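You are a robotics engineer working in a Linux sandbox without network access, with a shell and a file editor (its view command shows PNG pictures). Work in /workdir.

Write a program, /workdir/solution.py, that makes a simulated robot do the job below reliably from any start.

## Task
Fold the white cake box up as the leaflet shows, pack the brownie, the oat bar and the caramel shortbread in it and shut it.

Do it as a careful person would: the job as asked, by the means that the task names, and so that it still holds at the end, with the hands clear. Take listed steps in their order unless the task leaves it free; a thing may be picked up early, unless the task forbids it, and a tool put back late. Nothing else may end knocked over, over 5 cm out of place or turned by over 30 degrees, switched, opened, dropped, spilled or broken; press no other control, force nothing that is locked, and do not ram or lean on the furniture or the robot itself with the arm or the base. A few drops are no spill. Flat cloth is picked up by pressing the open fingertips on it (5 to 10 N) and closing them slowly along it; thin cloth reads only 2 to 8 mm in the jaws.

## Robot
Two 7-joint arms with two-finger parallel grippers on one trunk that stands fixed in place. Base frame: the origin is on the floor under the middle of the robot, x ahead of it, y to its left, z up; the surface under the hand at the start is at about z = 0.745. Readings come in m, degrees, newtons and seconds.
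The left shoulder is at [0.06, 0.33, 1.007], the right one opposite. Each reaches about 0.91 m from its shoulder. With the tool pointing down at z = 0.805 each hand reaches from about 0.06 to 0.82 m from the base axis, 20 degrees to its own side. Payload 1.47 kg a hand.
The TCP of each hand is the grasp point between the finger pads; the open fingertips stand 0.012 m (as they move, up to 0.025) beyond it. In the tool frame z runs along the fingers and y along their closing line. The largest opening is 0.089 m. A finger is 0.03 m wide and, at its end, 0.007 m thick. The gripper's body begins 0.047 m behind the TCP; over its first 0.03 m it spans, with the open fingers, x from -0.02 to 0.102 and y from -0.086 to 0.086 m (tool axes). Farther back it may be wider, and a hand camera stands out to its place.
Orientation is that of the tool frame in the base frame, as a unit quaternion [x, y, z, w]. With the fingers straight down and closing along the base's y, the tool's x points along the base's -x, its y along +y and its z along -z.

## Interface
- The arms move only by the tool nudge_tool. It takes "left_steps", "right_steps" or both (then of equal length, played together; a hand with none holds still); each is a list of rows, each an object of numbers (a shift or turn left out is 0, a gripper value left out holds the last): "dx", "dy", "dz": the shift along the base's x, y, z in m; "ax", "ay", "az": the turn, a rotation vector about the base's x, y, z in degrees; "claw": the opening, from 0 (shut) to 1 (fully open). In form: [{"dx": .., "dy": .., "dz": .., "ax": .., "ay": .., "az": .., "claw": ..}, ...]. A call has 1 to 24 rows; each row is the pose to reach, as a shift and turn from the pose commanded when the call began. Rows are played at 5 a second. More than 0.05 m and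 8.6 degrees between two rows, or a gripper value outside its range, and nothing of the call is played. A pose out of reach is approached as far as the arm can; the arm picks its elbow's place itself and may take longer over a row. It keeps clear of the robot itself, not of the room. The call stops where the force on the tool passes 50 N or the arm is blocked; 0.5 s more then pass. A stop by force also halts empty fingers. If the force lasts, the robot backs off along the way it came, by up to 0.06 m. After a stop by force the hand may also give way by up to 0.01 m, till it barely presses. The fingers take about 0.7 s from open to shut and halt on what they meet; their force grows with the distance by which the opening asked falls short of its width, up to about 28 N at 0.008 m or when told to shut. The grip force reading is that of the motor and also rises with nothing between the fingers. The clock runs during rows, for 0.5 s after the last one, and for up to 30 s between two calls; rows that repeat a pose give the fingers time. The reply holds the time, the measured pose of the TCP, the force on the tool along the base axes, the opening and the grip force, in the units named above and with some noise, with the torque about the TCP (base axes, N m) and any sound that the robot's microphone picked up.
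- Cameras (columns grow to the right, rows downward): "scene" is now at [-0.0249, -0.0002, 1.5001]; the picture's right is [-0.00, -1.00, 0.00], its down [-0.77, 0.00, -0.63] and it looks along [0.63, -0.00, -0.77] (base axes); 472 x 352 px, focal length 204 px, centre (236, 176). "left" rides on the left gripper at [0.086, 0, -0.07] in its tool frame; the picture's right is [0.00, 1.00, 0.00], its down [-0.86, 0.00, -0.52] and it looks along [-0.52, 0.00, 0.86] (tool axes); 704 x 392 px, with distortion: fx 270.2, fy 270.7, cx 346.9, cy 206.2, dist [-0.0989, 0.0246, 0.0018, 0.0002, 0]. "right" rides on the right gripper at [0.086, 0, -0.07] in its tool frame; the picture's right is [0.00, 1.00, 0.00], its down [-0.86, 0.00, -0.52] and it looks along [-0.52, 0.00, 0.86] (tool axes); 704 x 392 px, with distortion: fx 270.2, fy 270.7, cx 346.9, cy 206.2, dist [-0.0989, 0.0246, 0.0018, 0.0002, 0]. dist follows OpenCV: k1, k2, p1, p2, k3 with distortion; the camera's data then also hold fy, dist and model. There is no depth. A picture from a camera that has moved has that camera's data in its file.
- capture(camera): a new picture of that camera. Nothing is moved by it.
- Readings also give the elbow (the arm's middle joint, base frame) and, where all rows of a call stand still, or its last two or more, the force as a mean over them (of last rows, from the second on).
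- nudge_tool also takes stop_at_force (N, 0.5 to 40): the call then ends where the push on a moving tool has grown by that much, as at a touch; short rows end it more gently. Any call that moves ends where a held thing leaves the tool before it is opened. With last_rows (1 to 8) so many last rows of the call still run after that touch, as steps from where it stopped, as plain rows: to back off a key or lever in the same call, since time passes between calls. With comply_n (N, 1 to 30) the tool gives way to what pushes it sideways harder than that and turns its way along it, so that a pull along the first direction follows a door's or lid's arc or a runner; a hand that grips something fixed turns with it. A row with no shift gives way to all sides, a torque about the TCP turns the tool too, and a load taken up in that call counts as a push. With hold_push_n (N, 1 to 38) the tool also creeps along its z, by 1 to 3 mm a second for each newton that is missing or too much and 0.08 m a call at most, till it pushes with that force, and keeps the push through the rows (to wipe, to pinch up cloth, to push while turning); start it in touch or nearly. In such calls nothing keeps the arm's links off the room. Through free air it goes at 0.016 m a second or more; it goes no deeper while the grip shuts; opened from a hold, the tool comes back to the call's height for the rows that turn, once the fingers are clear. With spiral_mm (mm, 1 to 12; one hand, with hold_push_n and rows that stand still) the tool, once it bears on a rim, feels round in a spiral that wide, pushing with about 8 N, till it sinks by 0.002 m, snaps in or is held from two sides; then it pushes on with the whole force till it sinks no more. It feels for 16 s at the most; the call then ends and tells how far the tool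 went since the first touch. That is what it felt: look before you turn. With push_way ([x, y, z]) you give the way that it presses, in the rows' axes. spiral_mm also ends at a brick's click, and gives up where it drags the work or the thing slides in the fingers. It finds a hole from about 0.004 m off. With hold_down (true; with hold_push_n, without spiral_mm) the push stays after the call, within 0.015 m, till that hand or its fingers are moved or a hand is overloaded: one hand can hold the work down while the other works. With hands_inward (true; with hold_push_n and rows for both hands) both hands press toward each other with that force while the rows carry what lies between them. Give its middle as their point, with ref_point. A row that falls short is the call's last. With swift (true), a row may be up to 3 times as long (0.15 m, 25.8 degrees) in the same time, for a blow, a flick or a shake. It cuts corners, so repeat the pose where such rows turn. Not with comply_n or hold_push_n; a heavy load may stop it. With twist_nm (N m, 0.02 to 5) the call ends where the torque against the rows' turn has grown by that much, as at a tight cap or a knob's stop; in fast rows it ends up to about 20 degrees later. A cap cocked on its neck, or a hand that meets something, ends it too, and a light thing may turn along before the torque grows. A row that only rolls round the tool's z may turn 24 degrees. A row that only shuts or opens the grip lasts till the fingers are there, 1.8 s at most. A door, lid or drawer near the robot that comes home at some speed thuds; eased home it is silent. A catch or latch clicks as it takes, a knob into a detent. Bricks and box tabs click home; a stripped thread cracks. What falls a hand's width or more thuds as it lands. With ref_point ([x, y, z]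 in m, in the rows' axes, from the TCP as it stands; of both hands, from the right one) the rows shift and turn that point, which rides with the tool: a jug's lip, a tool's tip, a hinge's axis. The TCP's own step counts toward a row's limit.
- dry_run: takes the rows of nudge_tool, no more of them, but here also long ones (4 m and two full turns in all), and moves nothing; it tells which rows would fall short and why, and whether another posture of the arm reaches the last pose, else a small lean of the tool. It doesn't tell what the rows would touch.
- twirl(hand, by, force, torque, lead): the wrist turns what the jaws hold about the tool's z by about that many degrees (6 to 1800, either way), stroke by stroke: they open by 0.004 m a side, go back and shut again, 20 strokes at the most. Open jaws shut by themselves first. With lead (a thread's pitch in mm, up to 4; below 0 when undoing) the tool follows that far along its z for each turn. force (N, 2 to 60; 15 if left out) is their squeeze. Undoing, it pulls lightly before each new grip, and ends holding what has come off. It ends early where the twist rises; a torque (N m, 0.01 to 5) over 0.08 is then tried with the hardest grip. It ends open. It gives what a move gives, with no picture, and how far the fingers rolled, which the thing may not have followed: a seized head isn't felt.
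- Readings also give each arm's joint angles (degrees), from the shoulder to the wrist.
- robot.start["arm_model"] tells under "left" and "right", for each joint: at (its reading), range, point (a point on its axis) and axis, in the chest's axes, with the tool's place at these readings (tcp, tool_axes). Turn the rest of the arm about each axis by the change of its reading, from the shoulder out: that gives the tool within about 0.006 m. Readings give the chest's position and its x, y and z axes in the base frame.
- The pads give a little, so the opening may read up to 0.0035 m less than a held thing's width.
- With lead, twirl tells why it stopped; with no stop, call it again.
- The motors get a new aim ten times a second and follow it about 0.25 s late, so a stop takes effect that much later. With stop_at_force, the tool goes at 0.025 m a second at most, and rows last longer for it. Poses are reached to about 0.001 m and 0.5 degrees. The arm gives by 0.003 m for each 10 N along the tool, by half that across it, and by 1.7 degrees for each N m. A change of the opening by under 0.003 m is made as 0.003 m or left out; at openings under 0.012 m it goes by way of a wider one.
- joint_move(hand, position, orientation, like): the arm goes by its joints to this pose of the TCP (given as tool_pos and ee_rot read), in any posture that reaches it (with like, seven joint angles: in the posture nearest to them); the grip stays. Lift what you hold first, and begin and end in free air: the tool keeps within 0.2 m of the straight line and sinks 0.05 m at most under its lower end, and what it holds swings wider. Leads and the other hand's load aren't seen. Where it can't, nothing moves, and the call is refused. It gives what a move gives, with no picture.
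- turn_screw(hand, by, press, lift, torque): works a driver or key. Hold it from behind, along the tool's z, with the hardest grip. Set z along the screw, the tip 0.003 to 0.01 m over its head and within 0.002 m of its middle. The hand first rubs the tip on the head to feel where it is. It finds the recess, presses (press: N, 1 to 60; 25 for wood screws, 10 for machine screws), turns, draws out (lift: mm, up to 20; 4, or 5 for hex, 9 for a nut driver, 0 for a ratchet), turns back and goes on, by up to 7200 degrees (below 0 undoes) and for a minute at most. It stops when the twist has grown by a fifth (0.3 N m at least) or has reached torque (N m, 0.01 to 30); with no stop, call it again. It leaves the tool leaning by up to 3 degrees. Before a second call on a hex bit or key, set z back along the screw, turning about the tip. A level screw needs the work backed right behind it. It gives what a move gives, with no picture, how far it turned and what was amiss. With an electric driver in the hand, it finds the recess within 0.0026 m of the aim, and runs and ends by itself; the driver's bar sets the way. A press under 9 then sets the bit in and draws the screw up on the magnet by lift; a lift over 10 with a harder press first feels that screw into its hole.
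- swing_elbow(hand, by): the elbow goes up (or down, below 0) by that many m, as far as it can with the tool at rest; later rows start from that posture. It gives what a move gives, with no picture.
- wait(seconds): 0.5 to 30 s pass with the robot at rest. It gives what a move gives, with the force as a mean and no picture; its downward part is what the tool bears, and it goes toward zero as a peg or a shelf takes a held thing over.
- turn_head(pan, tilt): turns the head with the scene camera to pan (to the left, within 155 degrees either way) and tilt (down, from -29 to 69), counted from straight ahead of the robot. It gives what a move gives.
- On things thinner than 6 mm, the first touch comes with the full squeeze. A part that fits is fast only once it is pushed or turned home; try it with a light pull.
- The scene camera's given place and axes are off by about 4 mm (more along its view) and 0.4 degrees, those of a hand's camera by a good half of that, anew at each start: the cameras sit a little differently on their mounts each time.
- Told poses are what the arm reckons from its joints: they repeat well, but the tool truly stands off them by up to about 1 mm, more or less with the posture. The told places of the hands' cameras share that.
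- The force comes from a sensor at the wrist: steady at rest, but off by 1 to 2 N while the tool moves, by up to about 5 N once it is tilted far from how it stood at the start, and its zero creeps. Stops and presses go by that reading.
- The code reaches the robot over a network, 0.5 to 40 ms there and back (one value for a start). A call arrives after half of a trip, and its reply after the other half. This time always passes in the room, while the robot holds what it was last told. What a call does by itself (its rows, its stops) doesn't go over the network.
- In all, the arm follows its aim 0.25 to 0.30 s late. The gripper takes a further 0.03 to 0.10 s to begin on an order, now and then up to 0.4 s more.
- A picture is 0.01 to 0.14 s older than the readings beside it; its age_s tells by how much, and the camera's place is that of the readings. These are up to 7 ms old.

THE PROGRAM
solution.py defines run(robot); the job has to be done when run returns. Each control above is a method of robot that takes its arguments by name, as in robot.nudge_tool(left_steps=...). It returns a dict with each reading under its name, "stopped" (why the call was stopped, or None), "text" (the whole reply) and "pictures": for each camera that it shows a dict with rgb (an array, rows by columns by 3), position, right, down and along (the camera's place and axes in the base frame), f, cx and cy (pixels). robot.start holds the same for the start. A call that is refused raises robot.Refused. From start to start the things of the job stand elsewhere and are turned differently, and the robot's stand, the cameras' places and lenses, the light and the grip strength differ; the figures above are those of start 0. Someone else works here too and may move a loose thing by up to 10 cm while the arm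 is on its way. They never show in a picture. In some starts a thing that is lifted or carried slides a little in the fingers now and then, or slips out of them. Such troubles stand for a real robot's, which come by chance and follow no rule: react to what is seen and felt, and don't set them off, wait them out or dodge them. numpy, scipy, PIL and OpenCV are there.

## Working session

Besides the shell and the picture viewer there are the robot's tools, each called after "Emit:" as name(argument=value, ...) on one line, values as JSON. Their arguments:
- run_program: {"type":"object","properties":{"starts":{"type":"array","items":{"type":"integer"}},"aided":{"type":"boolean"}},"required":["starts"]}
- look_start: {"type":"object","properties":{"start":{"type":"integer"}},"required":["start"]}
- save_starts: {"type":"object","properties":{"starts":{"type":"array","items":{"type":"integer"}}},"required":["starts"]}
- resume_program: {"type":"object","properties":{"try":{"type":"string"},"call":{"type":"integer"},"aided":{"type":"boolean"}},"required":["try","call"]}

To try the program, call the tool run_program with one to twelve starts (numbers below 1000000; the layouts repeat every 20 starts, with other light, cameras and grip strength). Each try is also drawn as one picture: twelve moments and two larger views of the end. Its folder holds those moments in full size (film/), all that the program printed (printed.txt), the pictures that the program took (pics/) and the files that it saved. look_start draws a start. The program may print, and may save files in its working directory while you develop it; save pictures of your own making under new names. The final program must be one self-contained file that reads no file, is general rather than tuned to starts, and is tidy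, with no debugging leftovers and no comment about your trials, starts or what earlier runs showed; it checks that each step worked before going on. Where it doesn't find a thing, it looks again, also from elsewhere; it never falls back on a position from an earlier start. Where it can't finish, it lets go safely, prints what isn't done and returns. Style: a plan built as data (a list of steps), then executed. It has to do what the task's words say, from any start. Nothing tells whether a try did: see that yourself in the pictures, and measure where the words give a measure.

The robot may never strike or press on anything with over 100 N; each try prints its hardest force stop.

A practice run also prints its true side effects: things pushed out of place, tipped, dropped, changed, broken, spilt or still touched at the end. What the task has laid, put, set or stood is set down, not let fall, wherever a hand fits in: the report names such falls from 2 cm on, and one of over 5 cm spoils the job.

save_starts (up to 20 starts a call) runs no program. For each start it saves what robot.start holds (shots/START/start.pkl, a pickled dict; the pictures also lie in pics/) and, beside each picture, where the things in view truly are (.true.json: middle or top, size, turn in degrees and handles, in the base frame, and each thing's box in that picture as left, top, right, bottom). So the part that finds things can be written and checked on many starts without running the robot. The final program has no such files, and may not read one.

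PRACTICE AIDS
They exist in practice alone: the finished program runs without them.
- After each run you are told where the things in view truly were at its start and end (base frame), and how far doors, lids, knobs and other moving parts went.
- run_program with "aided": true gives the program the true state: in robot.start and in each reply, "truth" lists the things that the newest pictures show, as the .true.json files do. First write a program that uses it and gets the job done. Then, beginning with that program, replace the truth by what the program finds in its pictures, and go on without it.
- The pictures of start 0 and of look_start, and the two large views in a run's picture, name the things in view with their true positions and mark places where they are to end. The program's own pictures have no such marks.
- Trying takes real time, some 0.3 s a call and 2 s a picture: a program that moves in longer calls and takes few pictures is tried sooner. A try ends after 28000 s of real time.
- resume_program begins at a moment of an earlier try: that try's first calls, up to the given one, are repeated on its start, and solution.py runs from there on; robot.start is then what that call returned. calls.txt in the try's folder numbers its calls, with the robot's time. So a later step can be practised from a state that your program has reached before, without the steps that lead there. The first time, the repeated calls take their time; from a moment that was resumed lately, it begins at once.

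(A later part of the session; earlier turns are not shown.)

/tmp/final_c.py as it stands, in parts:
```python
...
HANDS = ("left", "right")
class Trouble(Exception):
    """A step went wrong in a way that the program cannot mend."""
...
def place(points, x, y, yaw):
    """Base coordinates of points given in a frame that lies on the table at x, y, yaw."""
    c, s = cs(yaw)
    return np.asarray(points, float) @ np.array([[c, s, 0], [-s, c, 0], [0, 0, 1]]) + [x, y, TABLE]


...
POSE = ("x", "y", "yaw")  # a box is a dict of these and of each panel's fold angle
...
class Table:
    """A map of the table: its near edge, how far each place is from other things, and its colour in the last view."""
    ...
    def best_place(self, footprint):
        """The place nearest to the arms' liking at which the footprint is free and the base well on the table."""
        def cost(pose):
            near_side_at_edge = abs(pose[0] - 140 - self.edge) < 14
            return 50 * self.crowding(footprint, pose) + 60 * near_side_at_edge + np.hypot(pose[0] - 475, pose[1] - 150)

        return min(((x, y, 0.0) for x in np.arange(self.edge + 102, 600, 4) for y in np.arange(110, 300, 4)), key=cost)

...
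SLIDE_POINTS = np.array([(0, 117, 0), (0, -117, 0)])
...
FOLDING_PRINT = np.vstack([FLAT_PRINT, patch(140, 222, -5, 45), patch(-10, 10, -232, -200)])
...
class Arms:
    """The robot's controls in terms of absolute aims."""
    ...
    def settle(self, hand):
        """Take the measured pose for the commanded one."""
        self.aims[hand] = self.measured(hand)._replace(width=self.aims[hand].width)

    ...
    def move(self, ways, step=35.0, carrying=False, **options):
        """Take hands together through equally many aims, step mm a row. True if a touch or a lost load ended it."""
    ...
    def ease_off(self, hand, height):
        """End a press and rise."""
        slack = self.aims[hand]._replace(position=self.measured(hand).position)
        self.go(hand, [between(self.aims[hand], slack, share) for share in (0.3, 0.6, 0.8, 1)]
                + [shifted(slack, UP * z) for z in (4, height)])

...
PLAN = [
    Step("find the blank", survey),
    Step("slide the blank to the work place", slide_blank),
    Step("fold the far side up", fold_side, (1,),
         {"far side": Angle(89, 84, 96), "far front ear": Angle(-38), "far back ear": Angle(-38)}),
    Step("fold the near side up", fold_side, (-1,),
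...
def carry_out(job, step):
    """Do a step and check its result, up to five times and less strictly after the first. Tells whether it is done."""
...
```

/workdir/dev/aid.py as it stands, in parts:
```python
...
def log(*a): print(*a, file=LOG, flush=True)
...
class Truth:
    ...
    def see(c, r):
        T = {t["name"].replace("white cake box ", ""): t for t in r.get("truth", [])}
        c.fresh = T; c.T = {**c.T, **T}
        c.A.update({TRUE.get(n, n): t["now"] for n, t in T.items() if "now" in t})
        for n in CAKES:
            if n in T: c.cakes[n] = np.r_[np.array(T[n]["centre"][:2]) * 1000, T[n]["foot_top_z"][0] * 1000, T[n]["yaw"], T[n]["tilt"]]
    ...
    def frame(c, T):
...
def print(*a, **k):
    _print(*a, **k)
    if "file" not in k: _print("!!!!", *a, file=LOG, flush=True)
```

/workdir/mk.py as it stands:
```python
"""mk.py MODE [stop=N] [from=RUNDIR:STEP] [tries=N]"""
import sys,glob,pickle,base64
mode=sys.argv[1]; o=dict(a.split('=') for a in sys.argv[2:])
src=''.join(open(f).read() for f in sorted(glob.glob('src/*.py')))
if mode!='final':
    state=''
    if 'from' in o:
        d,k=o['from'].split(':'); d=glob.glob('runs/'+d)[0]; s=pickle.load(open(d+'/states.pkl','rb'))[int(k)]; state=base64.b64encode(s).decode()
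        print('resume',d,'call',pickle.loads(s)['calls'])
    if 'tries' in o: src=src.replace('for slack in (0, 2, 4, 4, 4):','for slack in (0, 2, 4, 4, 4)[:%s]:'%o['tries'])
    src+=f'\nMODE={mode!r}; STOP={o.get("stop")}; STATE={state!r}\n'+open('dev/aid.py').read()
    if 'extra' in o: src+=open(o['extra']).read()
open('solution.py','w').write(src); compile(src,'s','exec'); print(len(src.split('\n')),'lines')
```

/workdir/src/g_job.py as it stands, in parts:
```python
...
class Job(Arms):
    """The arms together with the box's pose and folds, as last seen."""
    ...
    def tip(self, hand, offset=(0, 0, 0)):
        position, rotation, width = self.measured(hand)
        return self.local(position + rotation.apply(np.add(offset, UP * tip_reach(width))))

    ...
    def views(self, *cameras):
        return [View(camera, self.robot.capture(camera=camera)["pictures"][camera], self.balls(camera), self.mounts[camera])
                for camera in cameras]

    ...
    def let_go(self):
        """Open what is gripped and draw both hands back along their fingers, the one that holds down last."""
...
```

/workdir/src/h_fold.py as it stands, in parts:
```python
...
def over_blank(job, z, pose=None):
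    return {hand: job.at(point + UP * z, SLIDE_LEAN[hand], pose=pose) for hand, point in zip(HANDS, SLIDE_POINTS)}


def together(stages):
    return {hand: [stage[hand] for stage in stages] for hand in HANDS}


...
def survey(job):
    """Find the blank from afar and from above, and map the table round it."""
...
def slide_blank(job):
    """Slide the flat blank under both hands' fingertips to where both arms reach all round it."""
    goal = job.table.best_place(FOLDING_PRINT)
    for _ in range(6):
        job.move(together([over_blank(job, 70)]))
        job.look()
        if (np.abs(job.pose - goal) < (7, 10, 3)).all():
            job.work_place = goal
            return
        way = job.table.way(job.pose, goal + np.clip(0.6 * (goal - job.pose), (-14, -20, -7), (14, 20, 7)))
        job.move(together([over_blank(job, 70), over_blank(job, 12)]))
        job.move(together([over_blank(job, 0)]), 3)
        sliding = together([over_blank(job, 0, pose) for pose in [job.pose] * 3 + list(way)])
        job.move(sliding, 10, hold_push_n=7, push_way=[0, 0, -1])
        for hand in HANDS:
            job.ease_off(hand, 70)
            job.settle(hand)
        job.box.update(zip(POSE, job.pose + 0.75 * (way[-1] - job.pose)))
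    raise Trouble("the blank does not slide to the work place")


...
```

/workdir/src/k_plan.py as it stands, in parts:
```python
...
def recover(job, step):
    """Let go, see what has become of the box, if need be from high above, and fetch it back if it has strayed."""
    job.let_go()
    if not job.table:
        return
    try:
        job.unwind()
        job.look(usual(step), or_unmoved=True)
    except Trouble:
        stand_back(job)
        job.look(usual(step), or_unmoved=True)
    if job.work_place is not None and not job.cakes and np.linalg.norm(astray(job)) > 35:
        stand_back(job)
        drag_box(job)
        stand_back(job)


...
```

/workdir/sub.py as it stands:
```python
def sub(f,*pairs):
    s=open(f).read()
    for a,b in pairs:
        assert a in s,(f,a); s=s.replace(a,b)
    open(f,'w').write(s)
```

```bash
cd /workdir && sed -n 1,60p dev/aid.py | cut -c1-260; grep -n "slide\|look\|STOP\|!!!" runs/088_start330/log.txt | head -20 | cut -c1-200
```

```text
# ======== development aids (never part of the final program)
import pickle, time, base64, traceback
np.set_printoptions(precision=1, suppress=True, linewidth=200)
LOG = open("log.txt", "w"); DATA = []; STATES = {}
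def log(*a): print(*a, file=LOG, flush=True)
TRUE = {"left side": "near side", "right side": "far side", "lid flap": "tuck", "left lid wing": "near wing", "right lid wing": "far wing",
        "left front ear": "near front ear", "right front ear": "far front ear", "left back ear": "near back ear", "right back ear": "far back ear"}
def ab(n): return {"lid": "lid", "tuck": "T", "far wing": "fWg", "near wing": "nWg"}.get(n) or "".join(w[0] if w in ("near", "far") else w[0].upper() for w in n.split())
class Truth:
    T = {}; A = {}; pose = None; cakes = {}; calls = 0; step = ""; shown = {}; fresh = {}
    @classmethod
    def see(c, r):
        T = {t["name"].replace("white cake box ", ""): t for t in r.get("truth", [])}
        c.fresh = T; c.T = {**c.T, **T}
        c.A.update({TRUE.get(n, n): t["now"] for n, t in T.items() if "now" in t})
        for n in CAKES:
            if n in T: c.cakes[n] = np.r_[np.array(T[n]["centre"][:2]) * 1000, T[n]["foot_top_z"][0] * 1000, T[n]["yaw"], T[n]["tilt"]]
    @classmethod
    def frame(c, T):
        P = {"left side": (-86.5, 0), "right side": (86.5, 0), "front wall": (0, -91.6), "back wall": (0, 91.6)}
        A, B = [], []
        if "white cake box" in T: A.append((0, 0)); B.append(T["white cake box"]["centre"][:2])
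        for n, p in P.items():
            if n in T: A.append(p); B.append(T[n]["pivot"][:2])
        w, l = c.A.get("back wall", 0), c.A.get("lid", 0); y = 91.6 + 51 * cs(w)[0]
        if "lid" in T: A.append((0, y)); B.append(T["lid"]["pivot"][:2])
        if "lid flap" in T: A.append((0, y + 173.2 * cs(w + l)[0])); B.append(T["lid flap"]["pivot"][:2])
        if len(A) < 2: return None
        A = np.array(A, float); B = np.array(B) * 1000; a = A - A.mean(0); b = B - B.mean(0)
        yaw = np.degrees(np.arctan2((a[:, 0] * b[:, 1] - a[:, 1] * b[:, 0]).sum(), (a * b).sum()))
        return np.r_[B.mean(0) - turn("z", yaw).apply(np.r_[A.mean(0), 0])[:2], yaw]
_call = Arms.call
def call(self, control, **k):
    stopped = _call(self, control, **k); Truth.calls += 1; Truth.see(self.reply)
    if control != "capture":
        hs = [h for h in HANDS if h + "_steps" in k or k.get("hand") == h]
        ch = {n: v for n, v in Truth.A.items() if abs(v - Truth.shown.get(n, 0)) > 0.9}; Truth.shown.update(ch)
        b = Truth.fresh.get("white cake box")
        extra = [l[:75] if 'as much' in l else l[:200] for l in self.reply["text"].split("\n") if not l.startswith(("t:", "left_", "right_", "chest", "head pan", "stops so far")) and "joints allow" not in l]
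        log(f"{Truth.calls:4d} {self.reply['t']:.0f}s", *[f"{h[0].upper()} {self.tip(h)} F{self.force(h)} w{self.measured(h).width:.1f}/{self.reply[h+'_grasp_force']:.0f} j{self.reply[h+'_joint angles'][0]:.0f}/{self.reply[h+'_joint angles'][6]:.0f}" for h in 
            " ".join(f"{ab(n)}={v:.0f}" for n, v in ch.items()), f"|{self.local(np.array(b['centre'])*1000).round().astype(int)} t{b['tilt']}" if b else "", *extra)
    return stopped
Arms.call = call
def views(self, *cameras):
    out = []
    for camera in cameras:
        r = self.robot.capture(camera=camera); p = r["pictures"][camera]; Truth.calls += 1; Truth.see(r)
        v = View(camera, p, self.balls(camera), self.mounts[camera]); out.append(v)
        v.raw = dict(name=camera, call=Truth.calls, meta={k: x for k, x in p.items() if k != "rgb"}, balls=v.balls, png=cv2.imencode(".png", p["rgb"])[1], truth=Truth.fresh)
    Truth.views = out
    return out
Job.views = views
def true_box(job, vs):
    T = {}
    for v in vs[-3:]: T.update(v.raw["truth"])
    pose = Truth.frame(T)
    return {**job.box, **Truth.A, **(dict(zip(POSE, pose)) if pose is not None else {})}
def record(job, kind, args, vs, prior):
10:== 1 slide the blank to the work place (after call 13)
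12:   look  [496.1 -81.6   3.9] err [ 0.4 -0.6 -0.1] 0.99 0.3s
17:!!!! slide the blank to the work place: stopped in row 21 (left hand): the force on the tool passed its limit at 50 N (the readings are from after the stop); the commanded pose is now the measured 
20:   look FAILED [496.1 -81.6   3.9] err [  -4.5 -179.     2.9] 0.10 1.2s
25:   look  [501.3  96.7   0.9] err [ 0.7 -0.7 -0.1] 1.00 1.1s
27:   look  [501.   96.7   0.9] err [ 0.4 -0.6 -0.1] 0.98 0.3s
35:   look  [486.8 151.5   0. ] err [ 0.7 -0.6 -0. ] 0.98 0.3s
39:   look  [486.7 152.3  -0. ] err [ 0.5  0.3 -0.1] 0.99 0.3s
43:   look  [486.6 152.5  -0. ] err [ 0.4  0.5 -0.1] 0.98 0.3s
64:   look  [486.8 152.9   0.2] err [ 1.2  0.5 -0.1] 0.95 fS=92.8-1.6 fFE=-41.3+0.9 fBE=-41.3+0.8 0.4s
70:   look  [486.4 152.2   0.2] err [ 0.8 -0.2 -0.1] 0.99 0.3s
76:   look  [486.3 152.4   0.2] err [ 0.7  0.  -0.1] 0.91 0.2s
97:   look  [487.  152.5   0.3] err [ 0.6 -0.  -0.1] 0.88 nS=89.7-2.4 nFE=-40.0+0.3 nBE=-40.0+0.1 0.4s
103:   look  [487.4 151.9   0.2] err [ 1.1 -0.7 -0.2] 0.98 0.3s
109:   look  [487.6 151.3   0.1] err [ 1.2 -1.3 -0.2] 0.90 0.2s
118:   look  [487.6 150.2   0.5] err [ 0.8 -1.4 -0. ] 0.91 nFE=84.4+0.5 1.4s
121:   look  [487.7 150.2   0.5] err [ 1.  -1.4 -0.1] 0.90 0.2s
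130:   look  [489.4 148.5   0.9] err [ 1.3 -0.9 -0.2] 0.83 fFE=84.7+0.1 1.5s
133:   look  [489.4 148.6   0.9] err [ 1.2 -0.8 -0.3] 0.82 0.3s
135:   look  [489.3 150.7   0.9] err [ 1.1  1.3 -0.3] 0.90 0.3s
```

```bash
cd /workdir && cat > dev/x_long.py <<'E'

def run(robot):
    job = Job(robot); Truth.see(robot.start)
    carry_out(job, PLAN[0])
    first = job.pose; goal = np.array(job.table.best_place(FOLDING_PRINT)); rng = np.random.default_rng(int(abs(first[0] * 1000)) % 1000); R = {}
    def true():
        job.views("scene"); p = Truth.frame(Truth.fresh)
        if p is not None: job.box.update(zip(POSE, p))
    for trial in range(48):
        v = "fb"[trial % 2]; to = goal if v == "f" else first + rng.uniform(-1, 1, 3) * (5, 8, 2)
        r = R.setdefault(v, dict(n=0, stops=0))
        try:
            job.move(together([over_blank(job, 40)])); true(); start = job.pose
            way = np.linspace(job.pose, to + np.clip(0.6 * (to - job.pose), (-14, -20, -7), (14, 20, 7)), 23)[1:]
            if v == "f": way = job.table.way(job.pose, way[-1])
            job.move(together([over_blank(job, 40), over_blank(job, 12)])); job.move(together([over_blank(job, 0)]), 3)
            r["n"] += 1
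            job.move(together([over_blank(job, 0, pose) for pose in [job.pose] * 3 + list(way)]), 10, hold_push_n=7, push_way=[0, 0, -1])
            true(); log("DONE", v, start, job.pose, job.tip("left"), job.tip("right"))
            for hand in HANDS: job.ease_off(hand, 40); job.settle(hand)
        except Trouble as t:
            r["stops"] += 1; true(); log("STOP", v, start, job.pose, job.tip("left"), job.tip("right"), t); job.let_go()
        true()
    print(R)
E
python3 mk.py vision extra=dev/x_long.py
```

```text
1704 lines
```

Emit:
run_program(starts=[330,690,210,410], aided=true)

```text
start 330: the program ran to its end; ended at 856 s after 492 calls; force stops 4, the hardest at 50 N; side effects: none; picture: runs/093_start330/film.png
truly, at the start (base frame, m): white cake box middle [0.496, -0.081, 0.746], turned 4.0 degrees; brownie middle [0.832, -0.34, 0.765], turned 86.0 degrees; white cake box inside top [0.495, -0.079, 0.748], turned 4.0 degrees; oat bar middle [0.743, -0.327, 0.764], turned 79.0 degrees; caramel shortbread middle [0.653, -0.314, 0.764], turned 84.0 degrees; white cake box back wall middle [0.488, 0.036, 0.746], turned to -0.0 degrees (shut 90.0, open 0.0); white cake box left back ear middle [0.376, 0.028, 0.746], turned to 0.0 degrees (shut 90.0, open 0.0); white cake box left side middle [0.384, -0.089, 0.746], turned to 0.0 degrees (shut 90.0, open 0.0); white cake box right back ear middle [0.599, 0.043, 0.746], turned to 0.0 degrees (shut 90.0, open 0.0); white cake box left front ear middle [0.392, -0.206, 0.746], turned to -0.0 degrees (shut 90.0, open 0.0); white cake box lid middle [0.48, 0.148, 0.746], turned to 0.0 degrees (shut 90.0, open 0.0); white cake box right side middle [0.608, -0.073, 0.746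], turned to 0.0 degrees (shut 90.0, open 0.0); white cake box left lid wing middle [0.378, 0.144, 0.746], turned to 0.0 degrees (shut 90.0, open 0.0); white cake box inner wall middle [0.508, -0.255, 0.746], turned to 0.0 degrees (shut 90.0, open 0.0); white cake box wall top middle [0.506, -0.227, 0.746], turned to -0.0 degrees (shut 90.0, open 0.0); white cake box front wall middle [0.504, -0.198, 0.746], turned to -0.0 degrees (shut 90.0, open 0.0)
truly, at the end (base frame, m): white cake box middle [0.509, -0.043, 0.747], turned 3.0 degrees; white cake box inside top [0.509, -0.042, 0.748], turned 3.0 degrees; caramel shortbread middle [0.653, -0.314, 0.764], turned 84.0 degrees; white cake box inner wall middle [0.518, -0.218, 0.746], turned to 0.2 degrees (shut 90.0, open 0.0); white cake box wall top middle [0.517, -0.189, 0.747], turned to -0.2 degrees (shut 90.0, open 0.0); white cake box back wall middle [0.503, 0.074, 0.746], turned to 0.0 degrees (shut 90.0, open 0.0); white cake box front wall middle [0.515, -0.161, 0.747], turned to 0.0 degrees (shut 90.0, open 0.0); white cake box left back ear middle [0.392, 0.067, 0.747], turned to 0.7 degrees (shut 90.0, open 0.0); white cake box left front ear middle [0.404, -0.167, 0.747], turned to 0.2 degrees (shut 90.0, open 0.0); white cake box left side middle [0.397, -0.049, 0.747], turned to 0.3 degrees (shut 90.0, open 0.0); white cake box right front ear middle [0.627, -0.155, 0.747], turned to 0.2 degrees (shut 90.0, open 0.0); white cake box right back ear middle [0.615, 0.079, 0.747], turned to 0.7 degrees (shut 90.0, open 0.0); white cake box right side middle [0.621, -0.038, 0.747], turned to 0.2 degrees (shut 90.0, open 0.0); white cake box lid middle [0.498, 0.186, 0.746], turned to 0.0 degrees (shut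 90.0, open 0.0); white cake box left lid wing middle [0.396, 0.184, 0.747], turned to 1.2 degrees (shut 90.0, open 0.0); white cake box right lid wing middle [0.599, 0.194, 0.747], turned to 1.2 degrees (shut 90.0, open 0.0)
truly, parts that move: white cake box back wall turns from 90 (shut) to 0 (open) degrees: -0 at the start, -0.1 to 0.1 on the way, 0 at the end; white cake box left back ear turns from 90 (shut) to 0 (open) degrees: 0 at the start, 0 to 0.7 on the way, 0.7 at the end; white cake box left side turns from 90 (shut) to 0 (open) degrees: 0 at the start, 0 to 0.3 on the way, 0.3 at the end; white cake box right back ear turns from 90 (shut) to 0 (open) degrees: 0 at the start, 0 to 0.9 on the way, 0.7 at the end; white cake box left front ear turns from 90 (shut) to 0 (open) degrees: -0 at the start, -0 to 0.2 on the way, 0.2 at the end; white cake box lid turns from 90 (shut) to 0 (open) degrees: 0 at the start, -0.1 to 0.1 on the way, 0 at the end; white cake box right side turns from 90 (shut) to 0 (open) degrees: 0 at the start, 0 to 0.3 on the way, 0.2 at the end; white cake box left lid wing turns from 90 (shut) to 0 (open) degrees: 0 at the start, 0 to 1.3 on the way, 1.2 at the end
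{'f': {'n': 24, 'stops': 1}, 'b': {'n': 24, 'stops': 3}}

start 690: the program ran to its end; ended at 876 s after 493 calls; force stops 3, the hardest at 50 N; side effects: none; picture: runs/093_start690/film.png
truly, at the start (base frame, m): white cake box middle [0.496, -0.081, 0.746], turned 4.0 degrees; brownie middle [0.831, -0.34, 0.765], turned 86.0 degrees; white cake box inside top [0.495, -0.079, 0.748], turned 4.0 degrees; oat bar middle [0.742, -0.327, 0.764], turned 79.0 degrees; caramel shortbread middle [0.653, -0.314, 0.764], turned 84.0 degrees; white cake box back wall middle [0.488, 0.036, 0.746], turned to -0.0 degrees (shut 90.0, open 0.0); white cake box lid middle [0.48, 0.148, 0.746], turned to 0.0 degrees (shut 90.0, open 0.0); white cake box right lid wing middle [0.581, 0.158, 0.746], turned to 0.0 degrees (shut 90.0, open 0.0); white cake box right back ear middle [0.599, 0.043, 0.746], turned to 0.0 degrees (shut 90.0, open 0.0); white cake box left lid wing middle [0.378, 0.144, 0.746], turned to 0.0 degrees (shut 90.0, open 0.0); white cake box left back ear middle [0.376, 0.028, 0.746], turned to 0.0 degrees (shut 90.0, open 0.0); white cake box lid flap middle [0.473, 0.255, 0.746], turned to 0.0 degrees (shut 90.0, open 0.0); white cake box inner wall middle [0.507, -0.255, 0.746], turned to 0.0 degrees (shut 90.0, open 0.0); white cake box right side middle [0.607, -0.073, 0.746], turned to 0.0 degrees (shut 90.0, open 0.0); white cake box wall top middle [0.506, -0.227, 0.746], turned to -0.0 degrees (shut 90.0, open 0.0); white cake box front wall middle [0.504, -0.198, 0.746], turned to -0.0 degrees (shut 90.0, open 0.0)
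truly, at the end (base frame, m): white cake box middle [0.509, -0.064, 0.747], turned 2.0 degrees; white cake box inside top [0.509, -0.062, 0.748], turned 2.0 degrees; caramel shortbread middle [0.653, -0.314, 0.764], turned 84.0 degrees; white cake box inner wall middle [0.516, -0.238, 0.747], turned to 0.1 degrees (shut 90.0, open 0.0); white cake box wall top middle [0.515, -0.21, 0.747], turned to -0.1 degrees (shut 90.0, open 0.0); white cake box back wall middle [0.504, 0.053, 0.746], turned to -0.0 degrees (shut 90.0, open 0.0); white cake box front wall middle [0.514, -0.181, 0.747], turned to 0.0 degrees (shut 90.0, open 0.0); white cake box left back ear middle [0.393, 0.049, 0.747], turned to 0.2 degrees (shut 90.0, open 0.0); white cake box left front ear middle [0.402, -0.186, 0.747], turned to 0.1 degrees (shut 90.0, open 0.0); white cake box right front ear middle [0.626, -0.177, 0.747], turned to 0.1 degrees (shut 90.0, open 0.0); white cake box right back ear middle [0.616, 0.057, 0.747], turned to 0.4 degrees (shut 90.0, open 0.0); white cake box left side middle [0.397, -0.068, 0.747], turned to 0.2 degrees (shut 90.0, open 0.0); white cake box right side middle [0.621, -0.059, 0.747], turned to 0.2 degrees (shut 90.0, open 0.0); white cake box lid middle [0.5, 0.165, 0.746], turned to 0.0 degrees (shut 90.0, open 0.0); white cake box left lid wing middle [0.398, 0.165, 0.747], turned to 1.0 degrees (shut 90.0, open 0.0); white cake box right lid wing middle [0.602, 0.173, 0.747], turned to 1.0 degrees (shut 90.0, open 0.0)
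truly, parts that move: white cake box back wall turns from 90 (shut) to 0 (open) degrees: -0 at the start, -0.1 to -0 on the way, -0 at the end; white cake box lid turns from 90 (shut) to 0 (open) degrees: 0 at the start, 0 to 0.1 on the way, 0 at the end; white cake box right lid wing turns from 90 (shut) to 0 (open) degrees: 0 at the start, 0 to 1.2 on the way, 1 at the end; white cake box right back ear turns from 90 (shut) to 0 (open) degrees: 0 at the start, 0 to 0.8 on the way, 0.4 at the end; white cake box left lid wing turns from 90 (shut) to 0 (open) degrees: 0 at the start, 0 to 1.1 on the way, 1 at the end; white cake box left back ear turns from 90 (shut) to 0 (open) degrees: 0 at the start, 0 to 0.4 on the way, 0.2 at the end; white cake box lid flap turns from 90 (shut) to 0 (open) degrees: 0 at the start, 0 to 0.7 on the way, 0.7 at the end; white cake box inner wall turns from 90 (shut) to 0 (open) degrees: 0 at the start, 0 to 0.3 on the way, 0.1 at the end
{'f': {'n': 24, 'stops': 3}, 'b': {'n': 24, 'stops': 0}}

start 210: the program ran to its end; ended at 902 s after 493 calls; force stops 3, the hardest at 50 N; side effects: none; picture: runs/093_start210/film.png
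truly, at the start (base frame, m): white cake box middle [0.496, -0.081, 0.746], turned 4.0 degrees; brownie middle [0.832, -0.34, 0.765], turned 86.0 degrees; white cake box inside top [0.495, -0.079, 0.748], turned 4.0 degrees; oat bar middle [0.743, -0.327, 0.764], turned 79.0 degrees; caramel shortbread middle [0.653, -0.314, 0.764], turned 84.0 degrees; white cake box inner wall middle [0.508, -0.255, 0.746], turned to 0.0 degrees (shut 90.0, open 0.0); white cake box left front ear middle [0.392, -0.206, 0.746], turned to -0.0 degrees (shut 90.0, open 0.0); white cake box wall top middle [0.506, -0.227, 0.746], turned to -0.0 degrees (shut 90.0, open 0.0); white cake box front wall middle [0.504, -0.198, 0.746], turned to -0.0 degrees (shut 90.0, open 0.0); white cake box left back ear middle [0.376, 0.028, 0.746], turned to 0.0 degrees (shut 90.0, open 0.0); white cake box left lid wing middle [0.378, 0.144, 0.746], turned to 0.0 degrees (shut 90.0, open 0.0); white cake box back wall middle [0.488, 0.036, 0.746], turned to -0.0 degrees (shut 90.0, open 0.0); white cake box lid middle [0.48, 0.148, 0.746], turned to 0.0 degrees (shut 90.0, open 0.0); white cake box left side middle [0.384, -0.089, 0.746], turned to 0.0 degrees (shut 90.0, open 0.0); white cake box right front ear middle [0.615, -0.19, 0.746], turned to -0.0 degrees (shut 90.0, open 0.0); white cake box right back ear middle [0.599, 0.043, 0.746], turned to 0.0 degrees (shut 90.0, open 0.0)
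truly, at the end (base frame, m): white cake box middle [0.503, -0.02, 0.746], turned 5.0 degrees; white cake box inside top [0.503, -0.018, 0.748], turned 5.0 degrees; caramel shortbread middle [0.653, -0.314, 0.764], turned 84.0 degrees; white cake box inner wall middle [0.517, -0.194, 0.746], turned to 0.1 degrees (shut 90.0, open 0.0); white cake box back wall middle [0.493, 0.097, 0.746], turned to 0.0 degrees (shut 90.0, open 0.0); white cake box wall top middle [0.515, -0.166, 0.747], turned to -0.1 degrees (shut 90.0, open 0.0); white cake box front wall middle [0.512, -0.137, 0.747], turned to 0.0 degrees (shut 90.0, open 0.0); white cake box left back ear middle [0.382, 0.087, 0.747], turned to 0.2 degrees (shut 90.0, open 0.0); white cake box right back ear middle [0.605, 0.106, 0.747], turned to 0.3 degrees (shut 90.0, open 0.0); white cake box left front ear middle [0.401, -0.146, 0.747], turned to 0.2 degrees (shut 90.0, open 0.0); white cake box right front ear middle [0.624, -0.128, 0.747], turned to 0.1 degrees (shut 90.0, open 0.0); white cake box left side middle [0.391, -0.029, 0.747], turned to 0.2 degrees (shut 90.0, open 0.0); white cake box lid middle [0.484, 0.209, 0.746], turned to -0.0 degrees (shut 90.0, open 0.0); white cake box right side middle [0.615, -0.011, 0.747], turned to 0.2 degrees (shut 90.0, open 0.0); white cake box left lid wing middle [0.382, 0.204, 0.747], turned to 0.8 degrees (shut 90.0, open 0.0); white cake box right lid wing middle [0.586, 0.22, 0.747], turned to 0.9 degrees (shut 90.0, open 0.0)
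truly, parts that move: white cake box inner wall turns from 90 (shut) to 0 (open) degrees: 0 at the start, 0 to 0.3 on the way, 0.1 at the end; white cake box left front ear turns from 90 (shut) to 0 (open) degrees: -0 at the start, -0 to 0.2 on the way, 0.2 at the end; white cake box wall top turns from 90 (shut) to 0 (open) degrees: -0 at the start, -0.3 to 0.6 on the way, -0.1 at the end; white cake box front wall turns from 90 (shut) to 0 (open) degrees: -0 at the start, -0.1 to 0.1 on the way, 0 at the end; white cake box left back ear turns from 90 (shut) to 0 (open) degrees: 0 at the start, 0 to 0.2 on the way, 0.2 at the end; white cake box left lid wing turns from 90 (shut) to 0 (open) degrees: 0 at the start, 0 to 1 on the way, 0.8 at the end; white cake box back wall turns from 90 (shut) to 0 (open) degrees: -0 at the start, -0.1 to 0.1 on the way, 0 at the end; white cake box lid turns from 90 (shut) to 0 (open) degrees: 0 at the start, 0 to 0.1 on the way, -0 at the end
{'f': {'n': 24, 'stops': 0}, 'b': {'n': 24, 'stops': 3}}

start 410: the program ran to its end; ended at 816 s after 489 calls; force stops 12, the hardest at 50 N; side effects: none; picture: runs/093_start410/film.png
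truly, at the start (base frame, m): white cake box middle [0.496, -0.081, 0.746], turned 4.0 degrees; brownie middle [0.831, -0.34, 0.765], turned 86.0 degrees; white cake box inside top [0.495, -0.079, 0.748], turned 4.0 degrees; oat bar middle [0.742, -0.327, 0.764], turned 79.0 degrees; caramel shortbread middle [0.653, -0.314, 0.764], turned 84.0 degrees; white cake box inner wall middle [0.507, -0.255, 0.746], turned to 0.0 degrees (shut 90.0, open 0.0); white cake box wall top middle [0.506, -0.227, 0.746], turned to -0.0 degrees (shut 90.0, open 0.0); white cake box back wall middle [0.488, 0.036, 0.746], turned to -0.0 degrees (shut 90.0, open 0.0); white cake box front wall middle [0.504, -0.198, 0.746], turned to -0.0 degrees (shut 90.0, open 0.0); white cake box right back ear middle [0.599, 0.043, 0.746], turned to 0.0 degrees (shut 90.0, open 0.0); white cake box left front ear middle [0.392, -0.206, 0.746], turned to -0.0 degrees (shut 90.0, open 0.0); white cake box right side middle [0.607, -0.073, 0.746], turned to 0.0 degrees (shut 90.0, open 0.0); white cake box left back ear middle [0.376, 0.028, 0.746], turned to 0.0 degrees (shut 90.0, open 0.0); white cake box left side middle [0.384, -0.089, 0.746], turned to 0.0 degrees (shut 90.0, open 0.0); white cake box lid middle [0.48, 0.148, 0.746], turned to 0.0 degrees (shut 90.0, open 0.0); white cake box right lid wing middle [0.581, 0.158, 0.746], turned to 0.0 degrees (shut 90.0, open 0.0)
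truly, at the end (base frame, m): white cake box middle [0.503, -0.041, 0.747], turned 1.0 degrees; brownie middle [0.831, -0.34, 0.765], turned 86.0 degrees; white cake box inside top [0.503, -0.039, 0.748], turned 1.0 degrees; caramel shortbread middle [0.653, -0.314, 0.764], turned 84.0 degrees; white cake box inner wall middle [0.506, -0.215, 0.746], turned to 0.1 degrees (shut 90.0, open 0.0); white cake box wall top middle [0.506, -0.187, 0.747], turned to -0.1 degrees (shut 90.0, open 0.0); white cake box back wall middle [0.501, 0.077, 0.747], turned to -0.0 degrees (shut 90.0, open 0.0); white cake box front wall middle [0.505, -0.158, 0.747], turned to 0.0 degrees (shut 90.0, open 0.0); white cake box left back ear middle [0.389, 0.074, 0.747], turned to 0.8 degrees (shut 90.0, open 0.0); white cake box left side middle [0.391, -0.043, 0.747], turned to 0.3 degrees (shut 90.0, open 0.0); white cake box left front ear middle [0.393, -0.16, 0.747], turned to 0.1 degrees (shut 90.0, open 0.0); white cake box right front ear middle [0.617, -0.156, 0.747], turned to 0.1 degrees (shut 90.0, open 0.0); white cake box right back ear middle [0.613, 0.078, 0.747], turned to 0.7 degrees (shut 90.0, open 0.0); white cake box right side middle [0.615, -0.039, 0.747], turned to 0.3 degrees (shut 90.0, open 0.0); white cake box lid middle [0.499, 0.189, 0.746], turned to 0.0 degrees (shut 90.0, open 0.0); white cake box left lid wing middle [0.397, 0.19, 0.747], turned to 1.1 degrees (shut 90.0, open 0.0)
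truly, parts that move: white cake box inner wall turns from 90 (shut) to 0 (open) degrees: 0 at the start, 0 to 0.3 on the way, 0.1 at the end; white cake box wall top turns from 90 (shut) to 0 (open) degrees: -0 at the start, -0.3 to 0.6 on the way, -0.1 at the end; white cake box back wall turns from 90 (shut) to 0 (open) degrees: -0 at the start, -0.1 to 0.1 on the way, -0 at the end; white cake box front wall turns from 90 (shut) to 0 (open) degrees: -0 at the start, -0.2 to 0.1 on the way, 0 at the end; white cake box right back ear turns from 90 (shut) to 0 (open) degrees: 0 at the start, 0 to 1 on the way, 0.7 at the end; white cake box left front ear turns from 90 (shut) to 0 (open) degrees: -0 at the start, -0 to 0.1 on the way, 0.1 at the end; white cake box right side turns from 90 (shut) to 0 (open) degrees: 0 at the start, 0 to 0.3 on the way, 0.3 at the end; white cake box left back ear turns from 90 (shut) to 0 (open) degrees: 0 at the start, 0 to 1 on the way, 0.8 at the end
{'f': {'n': 24, 'stops': 7}, 'b': {'n': 24, 'stops': 5}}
```

```bash
cd /workdir; grep -h "^STOP" runs/093_*/log.txt | sed 's/: the force.*//' | cut -c1-170; echo; grep -h "^DONE" runs/093_start410/log.txt runs/093_start210/log.txt | awk 'NR%5==0' | cut -c1-150
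```

```text
STOP b [498.6 123.7   1.5] [507.3 -49.2   2.8] [-13.6  72.1   3.3] [  -8.  -160.6    3. ] stopped in row 1 (right hand)
STOP b [493.4 129.2   0.9] [500.1 -16.    4.1] [-13.5  70.9   3.4] [  -3.8 -163.4    2.9] stopped in row 17 (right hand)
STOP b [493.6 132.1  -0.2] [502.6 -20.    4.7] [-14.4  69.2   3.7] [  -3.2 -165.3    3.5] stopped in row 20 (right hand)
STOP b [492.6 128.6  -0.3] [500.2 -49.7   3. ] [-14.6  79.2   3.6] [  -7.9 -153.9    3.4] stopped in row 21 (right hand)
STOP b [494.4 126.6  -0.3] [500.4 -40.8   2.1] [-13.2  66.8   3.6] [  -6.  -167.5    3.4] stopped in row 23 (right hand)
STOP f [507.  -53.    6.1] [493.4 116.4   0.3] [ -9.9 159.7   3.4] [-23.9 -74.9   3.7] stopped in row 23 (left hand)
STOP b [493.  110.4   1.2] [501.9 -15.4   3.8] [-11.4  70.4   4. ] [  -2.9 -159.7    3.6] stopped in row 23 (right hand)
STOP f [495.6 -81.    4. ] [500.6  92.1   0.7] [-10.8 161.5   3.3] [-22.1 -72.1   3.5] stopped in row 20 (left hand)
STOP f [501.  -62.7   4.9] [497.5  91.6   1.5] [ -6.7 172.    3.2] [-22.1 -61.8   3.7] stopped in row 22 (left hand)
STOP b [497.4 107.4   1.7] [508.  -47.5   4.4] [-13.6  76.5   3.8] [  -3.3 -155.5    4.1] stopped in row 24 (right hand)
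STOP f [508.  -47.5   4.4] [494.4  93.4   1. ] [ -8.9 165.8   3.5] [-20.6 -66.3   3.8] stopped in row 21 (left hand)
STOP b [495.8 112.6   1.1] [506.2 -46.4   1.7] [-10.1  75.    3.5] [  -4.6 -156.2    3.7] stopped in row 21 (right hand)
STOP f [506.4 -45.6   1.7] [496.2  91.7   1.3] [ -9.3 164.3   3.3] [-19.4 -66.1   3.7] stopped in row 11 (left hand)
STOP f [502.8 -61.9   3.2] [496.4 103.1   0.9] [-10.5 175.8   3.2] [-23.1 -56.5   3.7] stopped in row 23 (left hand)
STOP f [500.8 -51.2   3.2] [495.6 108.6   1. ] [ -8.5 175.    3.3] [-20.6 -57.    3.9] stopped in row 23 (left hand)
STOP b [495.8 110.1   1.2] [498.8   8.6   4.3] [-13.6  76.9   3.7] [  -3.  -151.4    3.9] stopped in row 20 (right hand)
STOP f [506.  -48.6   3.7] [494.6  99.4   1. ] [ -8.6 169.4   3.2] [-20.7 -64.2   3.7] stopped in row 22 (left hand)
STOP b [493.8 107.6   1.1] [505.6 -34.6   3.5] [-12.5  68.6   3.4] [  -3.3 -162.8    3.7] stopped in row 24 (right hand)
STOP b [496.4 108.6   1. ] [503.3  10.4   2.4] [-8.8 79.2  3.6] [  -4.5 -152.4    3.7] stopped in row 19 (right hand)
STOP f [495.6 -81.    4. ] [496.1 119.1   0.7] [-13.  166.5   3.5] [-25.8 -66.7   4.3] stopped in row 23 (left hand)
STOP f [507.3 -68.9   4.3] [487.3  78.4   0.4] [-17.5 172.7   3.6] [-26.  -61.3   4. ] stopped in row 20 (left hand)
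STOP f [507.  -65.    5.7] [489.5 118.6  -0.8] [-16.3 160.4   3.8] [-26.7 -72.7   4.3] stopped in row 12 (left hand)

DONE f [498.5 -56.4   1.5] [495.8 112.1   1.2] [ -8.4 175.1   2.7] [-15.5 -59.3   3.5]
DONE b [493.3 112.6   1. ] [503.  -61.6   3.1] [-12.2  71.    3.4] [  -4.9 -162.4    2.9]
DONE b [490.8 130.2  -0. ] [506.  -48.1   3.6] [-11.7  66.1   3.1] [  -3.2 -167.3    2.8]
DONE b [492.6 114.7   0.8] [507.6 -55.6   2.2] [-8.4 67.9  3.6] [  -4.5 -166.5    3. ]
DONE b [491.8 113.7  -0. ] [500.2 -44.6   1.7] [-14.1  59.    3.3] [  -2.8 -175.2    3.1]
DONE b [489.9 128.7   0.5] [503.7 -45.1   3.3] [-11.7  58.5   3.4] [  -3.7 -176.     2.9]
DONE f [506.7 -47.9   3.3] [493.8 112.7   1.2] [ -8.9 173.7   2.6] [-23.7 -59.2   3.7]
DONE b [495.9 129.4   0.1] [506.  -56.2   3.9] [-15.9  77.2   3.2] [  -6.5 -155.3    2.9]
DONE f [512.  -63.5   4.4] [492.8 129.6  -0.5] [-15.  156.6   3.2] [-23.2 -76.3   2.8]
DONE b [495.6 126.6  -0.3] [500.6 -61.4   2.9] [-17.   78.3   3.4] [  -6.1 -155.7    2.9]
DONE f [505.  -62.    5.7] [497.2 122.4   0.8] [ -9.9 163.4   3.2] [-28.2 -68.3   3.1]
DONE b [496.2 127.2   0. ] [507.2 -55.6   6.1] [-16.6  80.7   3.2] [  -5.9 -154.5    2.8]
DONE f [508.2 -66.9   2.5] [494.8 128.7   0.7] [-13.3 158.1   3.3] [-23.3 -74.7   3. ]
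DONE b [492.8 131.6  -0.5] [509.4 -63.3   2.1] [-11.1  75.3   3.1] [  -4.8 -158.3    2.7]
DONE f [503.8 -66.5   4.2] [498.6 123.2   1.4] [ -9.4 163.6   3.2] [-27.2 -69.1   2.8]
DONE f [508.2 -46.7   2.5] [493.8 128.7   0.7] [-10.5 156.6   3.2] [-21.8 -76.1   3.2]
```

```bash
cd /workdir && for r in 072_start107 078_start209; do grep -B4 -A6 -m1 "passed its limit" runs/$r/log.txt | cut -c1-215; echo; done; python3 - <<'E'
import re,glob
for f in sorted(glob.glob('runs/08[28]_*/log.txt')+glob.glob('runs/091_*/log.txt')):
    t=open(f).read().split('== 1 ')[1].split('== 2 ')[0]
    L=re.findall(r'look\s+\[([^\]]*)\]',t)
    print(f.split('/')[1][4:],' > '.join(','.join(str(round(float(x))) for x in l.split()) for l in L))
E
```

```text
   look  [447.9 195.7 -15.5] err [-0.1 -0.9 -0.2] 0.99 0.2s
  18 25s L [  0.1 117.3  12.3] F[ 0.1 -0.1  0.3] w0.0/18 j4/-31 R [   0.1 -116.8   12.1] F[-0.2 -0.1  0.3] w0.0/19 j33/65  |[0 1 1] t0
  19 26s L [ -0.1 117.1   3. ] F[-4.  -1.6 10.4] w0.0/18 j4/-32 R [   0.  -116.8    3. ] F[-1.7 -3.9  8.8] w0.0/18 j34/65  |[0 1 1] t0
  20 32s L [-79.   76.    3.1] F[ 4.6  4.6 11.3] w0.0/18 j6/-15 R [  -5.7 -141.9    3. ] F[-4.   0.9 10.8] w0.0/18 j23/41 WT=1 |[-31 -19   1] t0
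  21 33s L [-82.6  71.2   3.5] F[ 0.6 -0.6  1. ] w0.0/18 j7/-12 R [  -1.9 -144.9    3.5] F[ 0.3 -0.7  1.6] w0.0/18 j22/38  |[-31 -23   1] t0 stopped in row 1 (left hand): the force on the tool passed its limit at 50
!!!! slide the blank to the work place: stopped in row 1 (left hand): the force on the tool passed its limit at 50 N (the readings are from after the stop); the commanded pose is now the measured one
  22 36s L [-89.6  85.  121.7] F[0.1 0.  0. ] w0.0/18 j1/-2  |[-31 -22   1] t0
  23 39s R [   4.1 -160.5  122. ] F[-0.2 -0.1  0. ] w0.0/18 j16/32  |[-31 -22   2] t0
   look  [412.  181.8  -1.7] err [ 0.4 -0.8 -0. ] 0.99 0.9s
  27 41s L [ -0.  116.6  70.2] F[ 0.7 -0.3 -0.2] w0.0/18 j4/-13 R [  -0.2 -116.5   70.1] F[-0.2 -0.2 -0.1] w0.0/18 j22/48  |[0 1 2] t0
   look  [411.8 182.2  -1.7] err [ 0.2 -0.4 -0.1] 0.98 0.2s

  14 20s L [ -0.  116.6  70.3] F[-0.2 -0.1 -0.5] w0.0/20 j13/3 R [  -0.7 -116.8   69.7] F[-0.1  0.1 -0.3] w0.0/18 j25/24  |[0 3 1] t0
   look  [449.4  82.7   1.1] err [-1.  -1.9  0.1] 0.96 0.2s
  18 21s L [  0.4 117.3  12.8] F[ 0.1 -0.1 -0.1] w0.0/20 j13/-1 R [   0.4 -116.6   12.5] F[ 0.   0.5 -0.5] w0.0/18 j25/23  |[1 2 1] t0
  19 23s L [  0.  117.4   2.6] F[-4.3  1.5 10.8] w0.0/20 j13/-2 R [   0.3 -117.     2.7] F[-3.6 -2.6  9.4] w0.0/18 j25/22  |[2 2 1] t0
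  20 27s L [ 27.  153.6   3.5] F[ 0.3 -0.3  0.3] w0.0/20 j8/-10 R [ 24.6 -77.7   3.6] F[-0.5  0.8  1.6] w0.0/0 j29/28  |[24 34  1] t0 stopped in row 21 (right hand): the force on the tool passed its limit at 50 N (t
!!!! slide the blank to the work place: stopped in row 21 (right hand): the force on the tool passed its limit at 50 N (the readings are from after the stop); the commanded pose is now the measured one
  21 30s L [ 27.8 170.7 121.6] F[ 0.1  0.2 -0.2] w0.0/20 j7/-4  |[25 34  1] t0
  22 33s R [ 24.5 -94.2 121.9] F[-0.3  0.1 -0.2] w0.0/0 j27/28  |[25 34  2] t0
   look  [472.8 114.1   0.2] err [-0.8 -2.5 -0.1] 0.98 0.4s
  26 35s L [ -0.1 117.3  70.7] F[ 0.1 -0.  -0.1] w0.0/20 j9/-3 R [   0.6 -116.4   70.5] F[0.5 0.1 0.1] w0.0/0 j28/28  |[1 3 2] t0
   look  [472.6 114.2   0.2] err [-1.1 -2.3 -0.1] 0.97 0.2s

start300 585,96,20 > 502,154,2 > 488,150,0
start301 572,164,-14 > 502,148,-3 > 484,150,-1
start302 518,152,-1 > 477,151,-1
start303 444,97,36 > 470,158,9 > 475,150,1
start304 561,170,14 > 500,144,1 > 484,152,0
start305 514,195,-4 > 484,221,0
start306 463,80,8 > 432,155,-2
start307 447,197,-15 > 411,179,-1
start308 456,67,45 > 418,148,12 > 416,151,3
start309 449,85,1 > 490,148,0
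start310 494,-81,4 > 494,125,0 > 483,160,0
start311 522,222,-7 > 450,190,-1 > 433,195,0
start312 492,122,7 > 416,158,-1 > 405,149,0
start313 466,101,11 > 493,158,-2
start314 442,144,2 > 467,151,0
start315 495,88,-16 > 492,155,0
start316 509,20,9 > 481,145,-2
start317 474,293,-2 > 442,192,-1 > 437,174,0
start318 530,135,11 > 486,154,2 > 477,150,0
start319 459,223,4 > 416,223,0
start326 463,81,8 > 433,147,-2
start327 448,197,-15 > 411,168,-2
start329 451,85,1 > 493,151,0
start330 496,-82,4 > 501,97,1 > 501,97,1 > 487,152,0
start413 467,101,11 > 492,157,-1
start414 442,144,1 > 466,152,0
start415 495,88,-16 > 492,155,0
start416 509,21,10 > 486,145,-2
start417 474,293,-2 > 441,189,-1 > 437,173,0
start418 529,135,11 > 485,153,2 > 477,151,0
start419 459,222,4 > 417,223,0
start420 583,95,20 > 498,154,2 > 483,150,0
start426 462,81,8 > 432,134,-1
start427 448,195,-16 > 411,180,-2
start428 456,67,44 > 414,147,13 > 412,150,3
start432 492,122,7 > 417,158,-1 > 404,149,-1
```

```bash
cd /workdir && cp -r src /tmp/src_092 && python3 - <<'E'
from sub import sub
sub('src/h_fold.py',
('''    """Slide the flat blank under both hands' fingertips to where both arms reach all round it."""
    goal = job.table.best_place(FOLDING_PRINT)
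    for _ in range(6):''','''    """Slide the flat blank to where both arms reach all round it, in legs so short that the fingertips stay off the creases."""
    goal = job.table.best_place(FOLDING_PRINT)
    for _ in range(10):'''),
('''        job.move(together([over_blank(job, 70), over_blank(job, 12)]))
''','''        tips = np.array([place(SLIDE_POINTS, *pose) for pose in (job.pose, *way)])
        way = way[np.linalg.norm(np.diff(tips, axis=0), axis=-1).max(1).cumsum() < 110]
        job.move(together([over_blank(job, 70), over_blank(job, 12)]))
'''))
sub('src/k_plan.py',
('''    if not job.table:
        return
''','''    if job.work_place is None:
        return survey(job)
'''),
('if job.work_place is not None and not job.cakes and','if not job.cakes and'))
E
cat > dev/x_legs.py <<'E'

def run(robot):
    job = Job(robot); Truth.see(robot.start)
    carry_out(job, PLAN[0])
    first = job.pose; rng = np.random.default_rng(3); best = Table.best_place; move = Arms.move; S = dict(legs=0, fail=0, inject=False, most=0)
    def moved(self, ways, step=35.0, carrying=False, **o):
        r = move(self, ways, step, carrying, **o)
        if "hold_push_n" in o:
            S["legs"] += 1; self.views("scene"); keep = dict(self.box); self.box.update(zip(POSE, Truth.frame(Truth.fresh)))
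            log("TIPS", self.tip("left"), self.tip("right")); self.box = keep
            if S["inject"]: S["inject"] = False; raise Trouble("injected")
        return r
    Arms.move = moved
    for trial in range(16):
        back = trial % 2; S["inject"] = trial in (2, 3); job.work_place = None; n = S["legs"]
        Table.best_place = (lambda self, f, g=tuple(first + rng.uniform(-1, 1, 3) * (4, 6, 2)): g) if back else best
        log("== trial", trial); S["fail"] += not carry_out(job, PLAN[1]); S["most"] = max(S["most"], S["legs"] - n); log("LEGS", back, S["legs"] - n, job.pose)
    print(S)
E
python3 mk.py vision extra=dev/x_legs.py
```

```text
1700 lines
```

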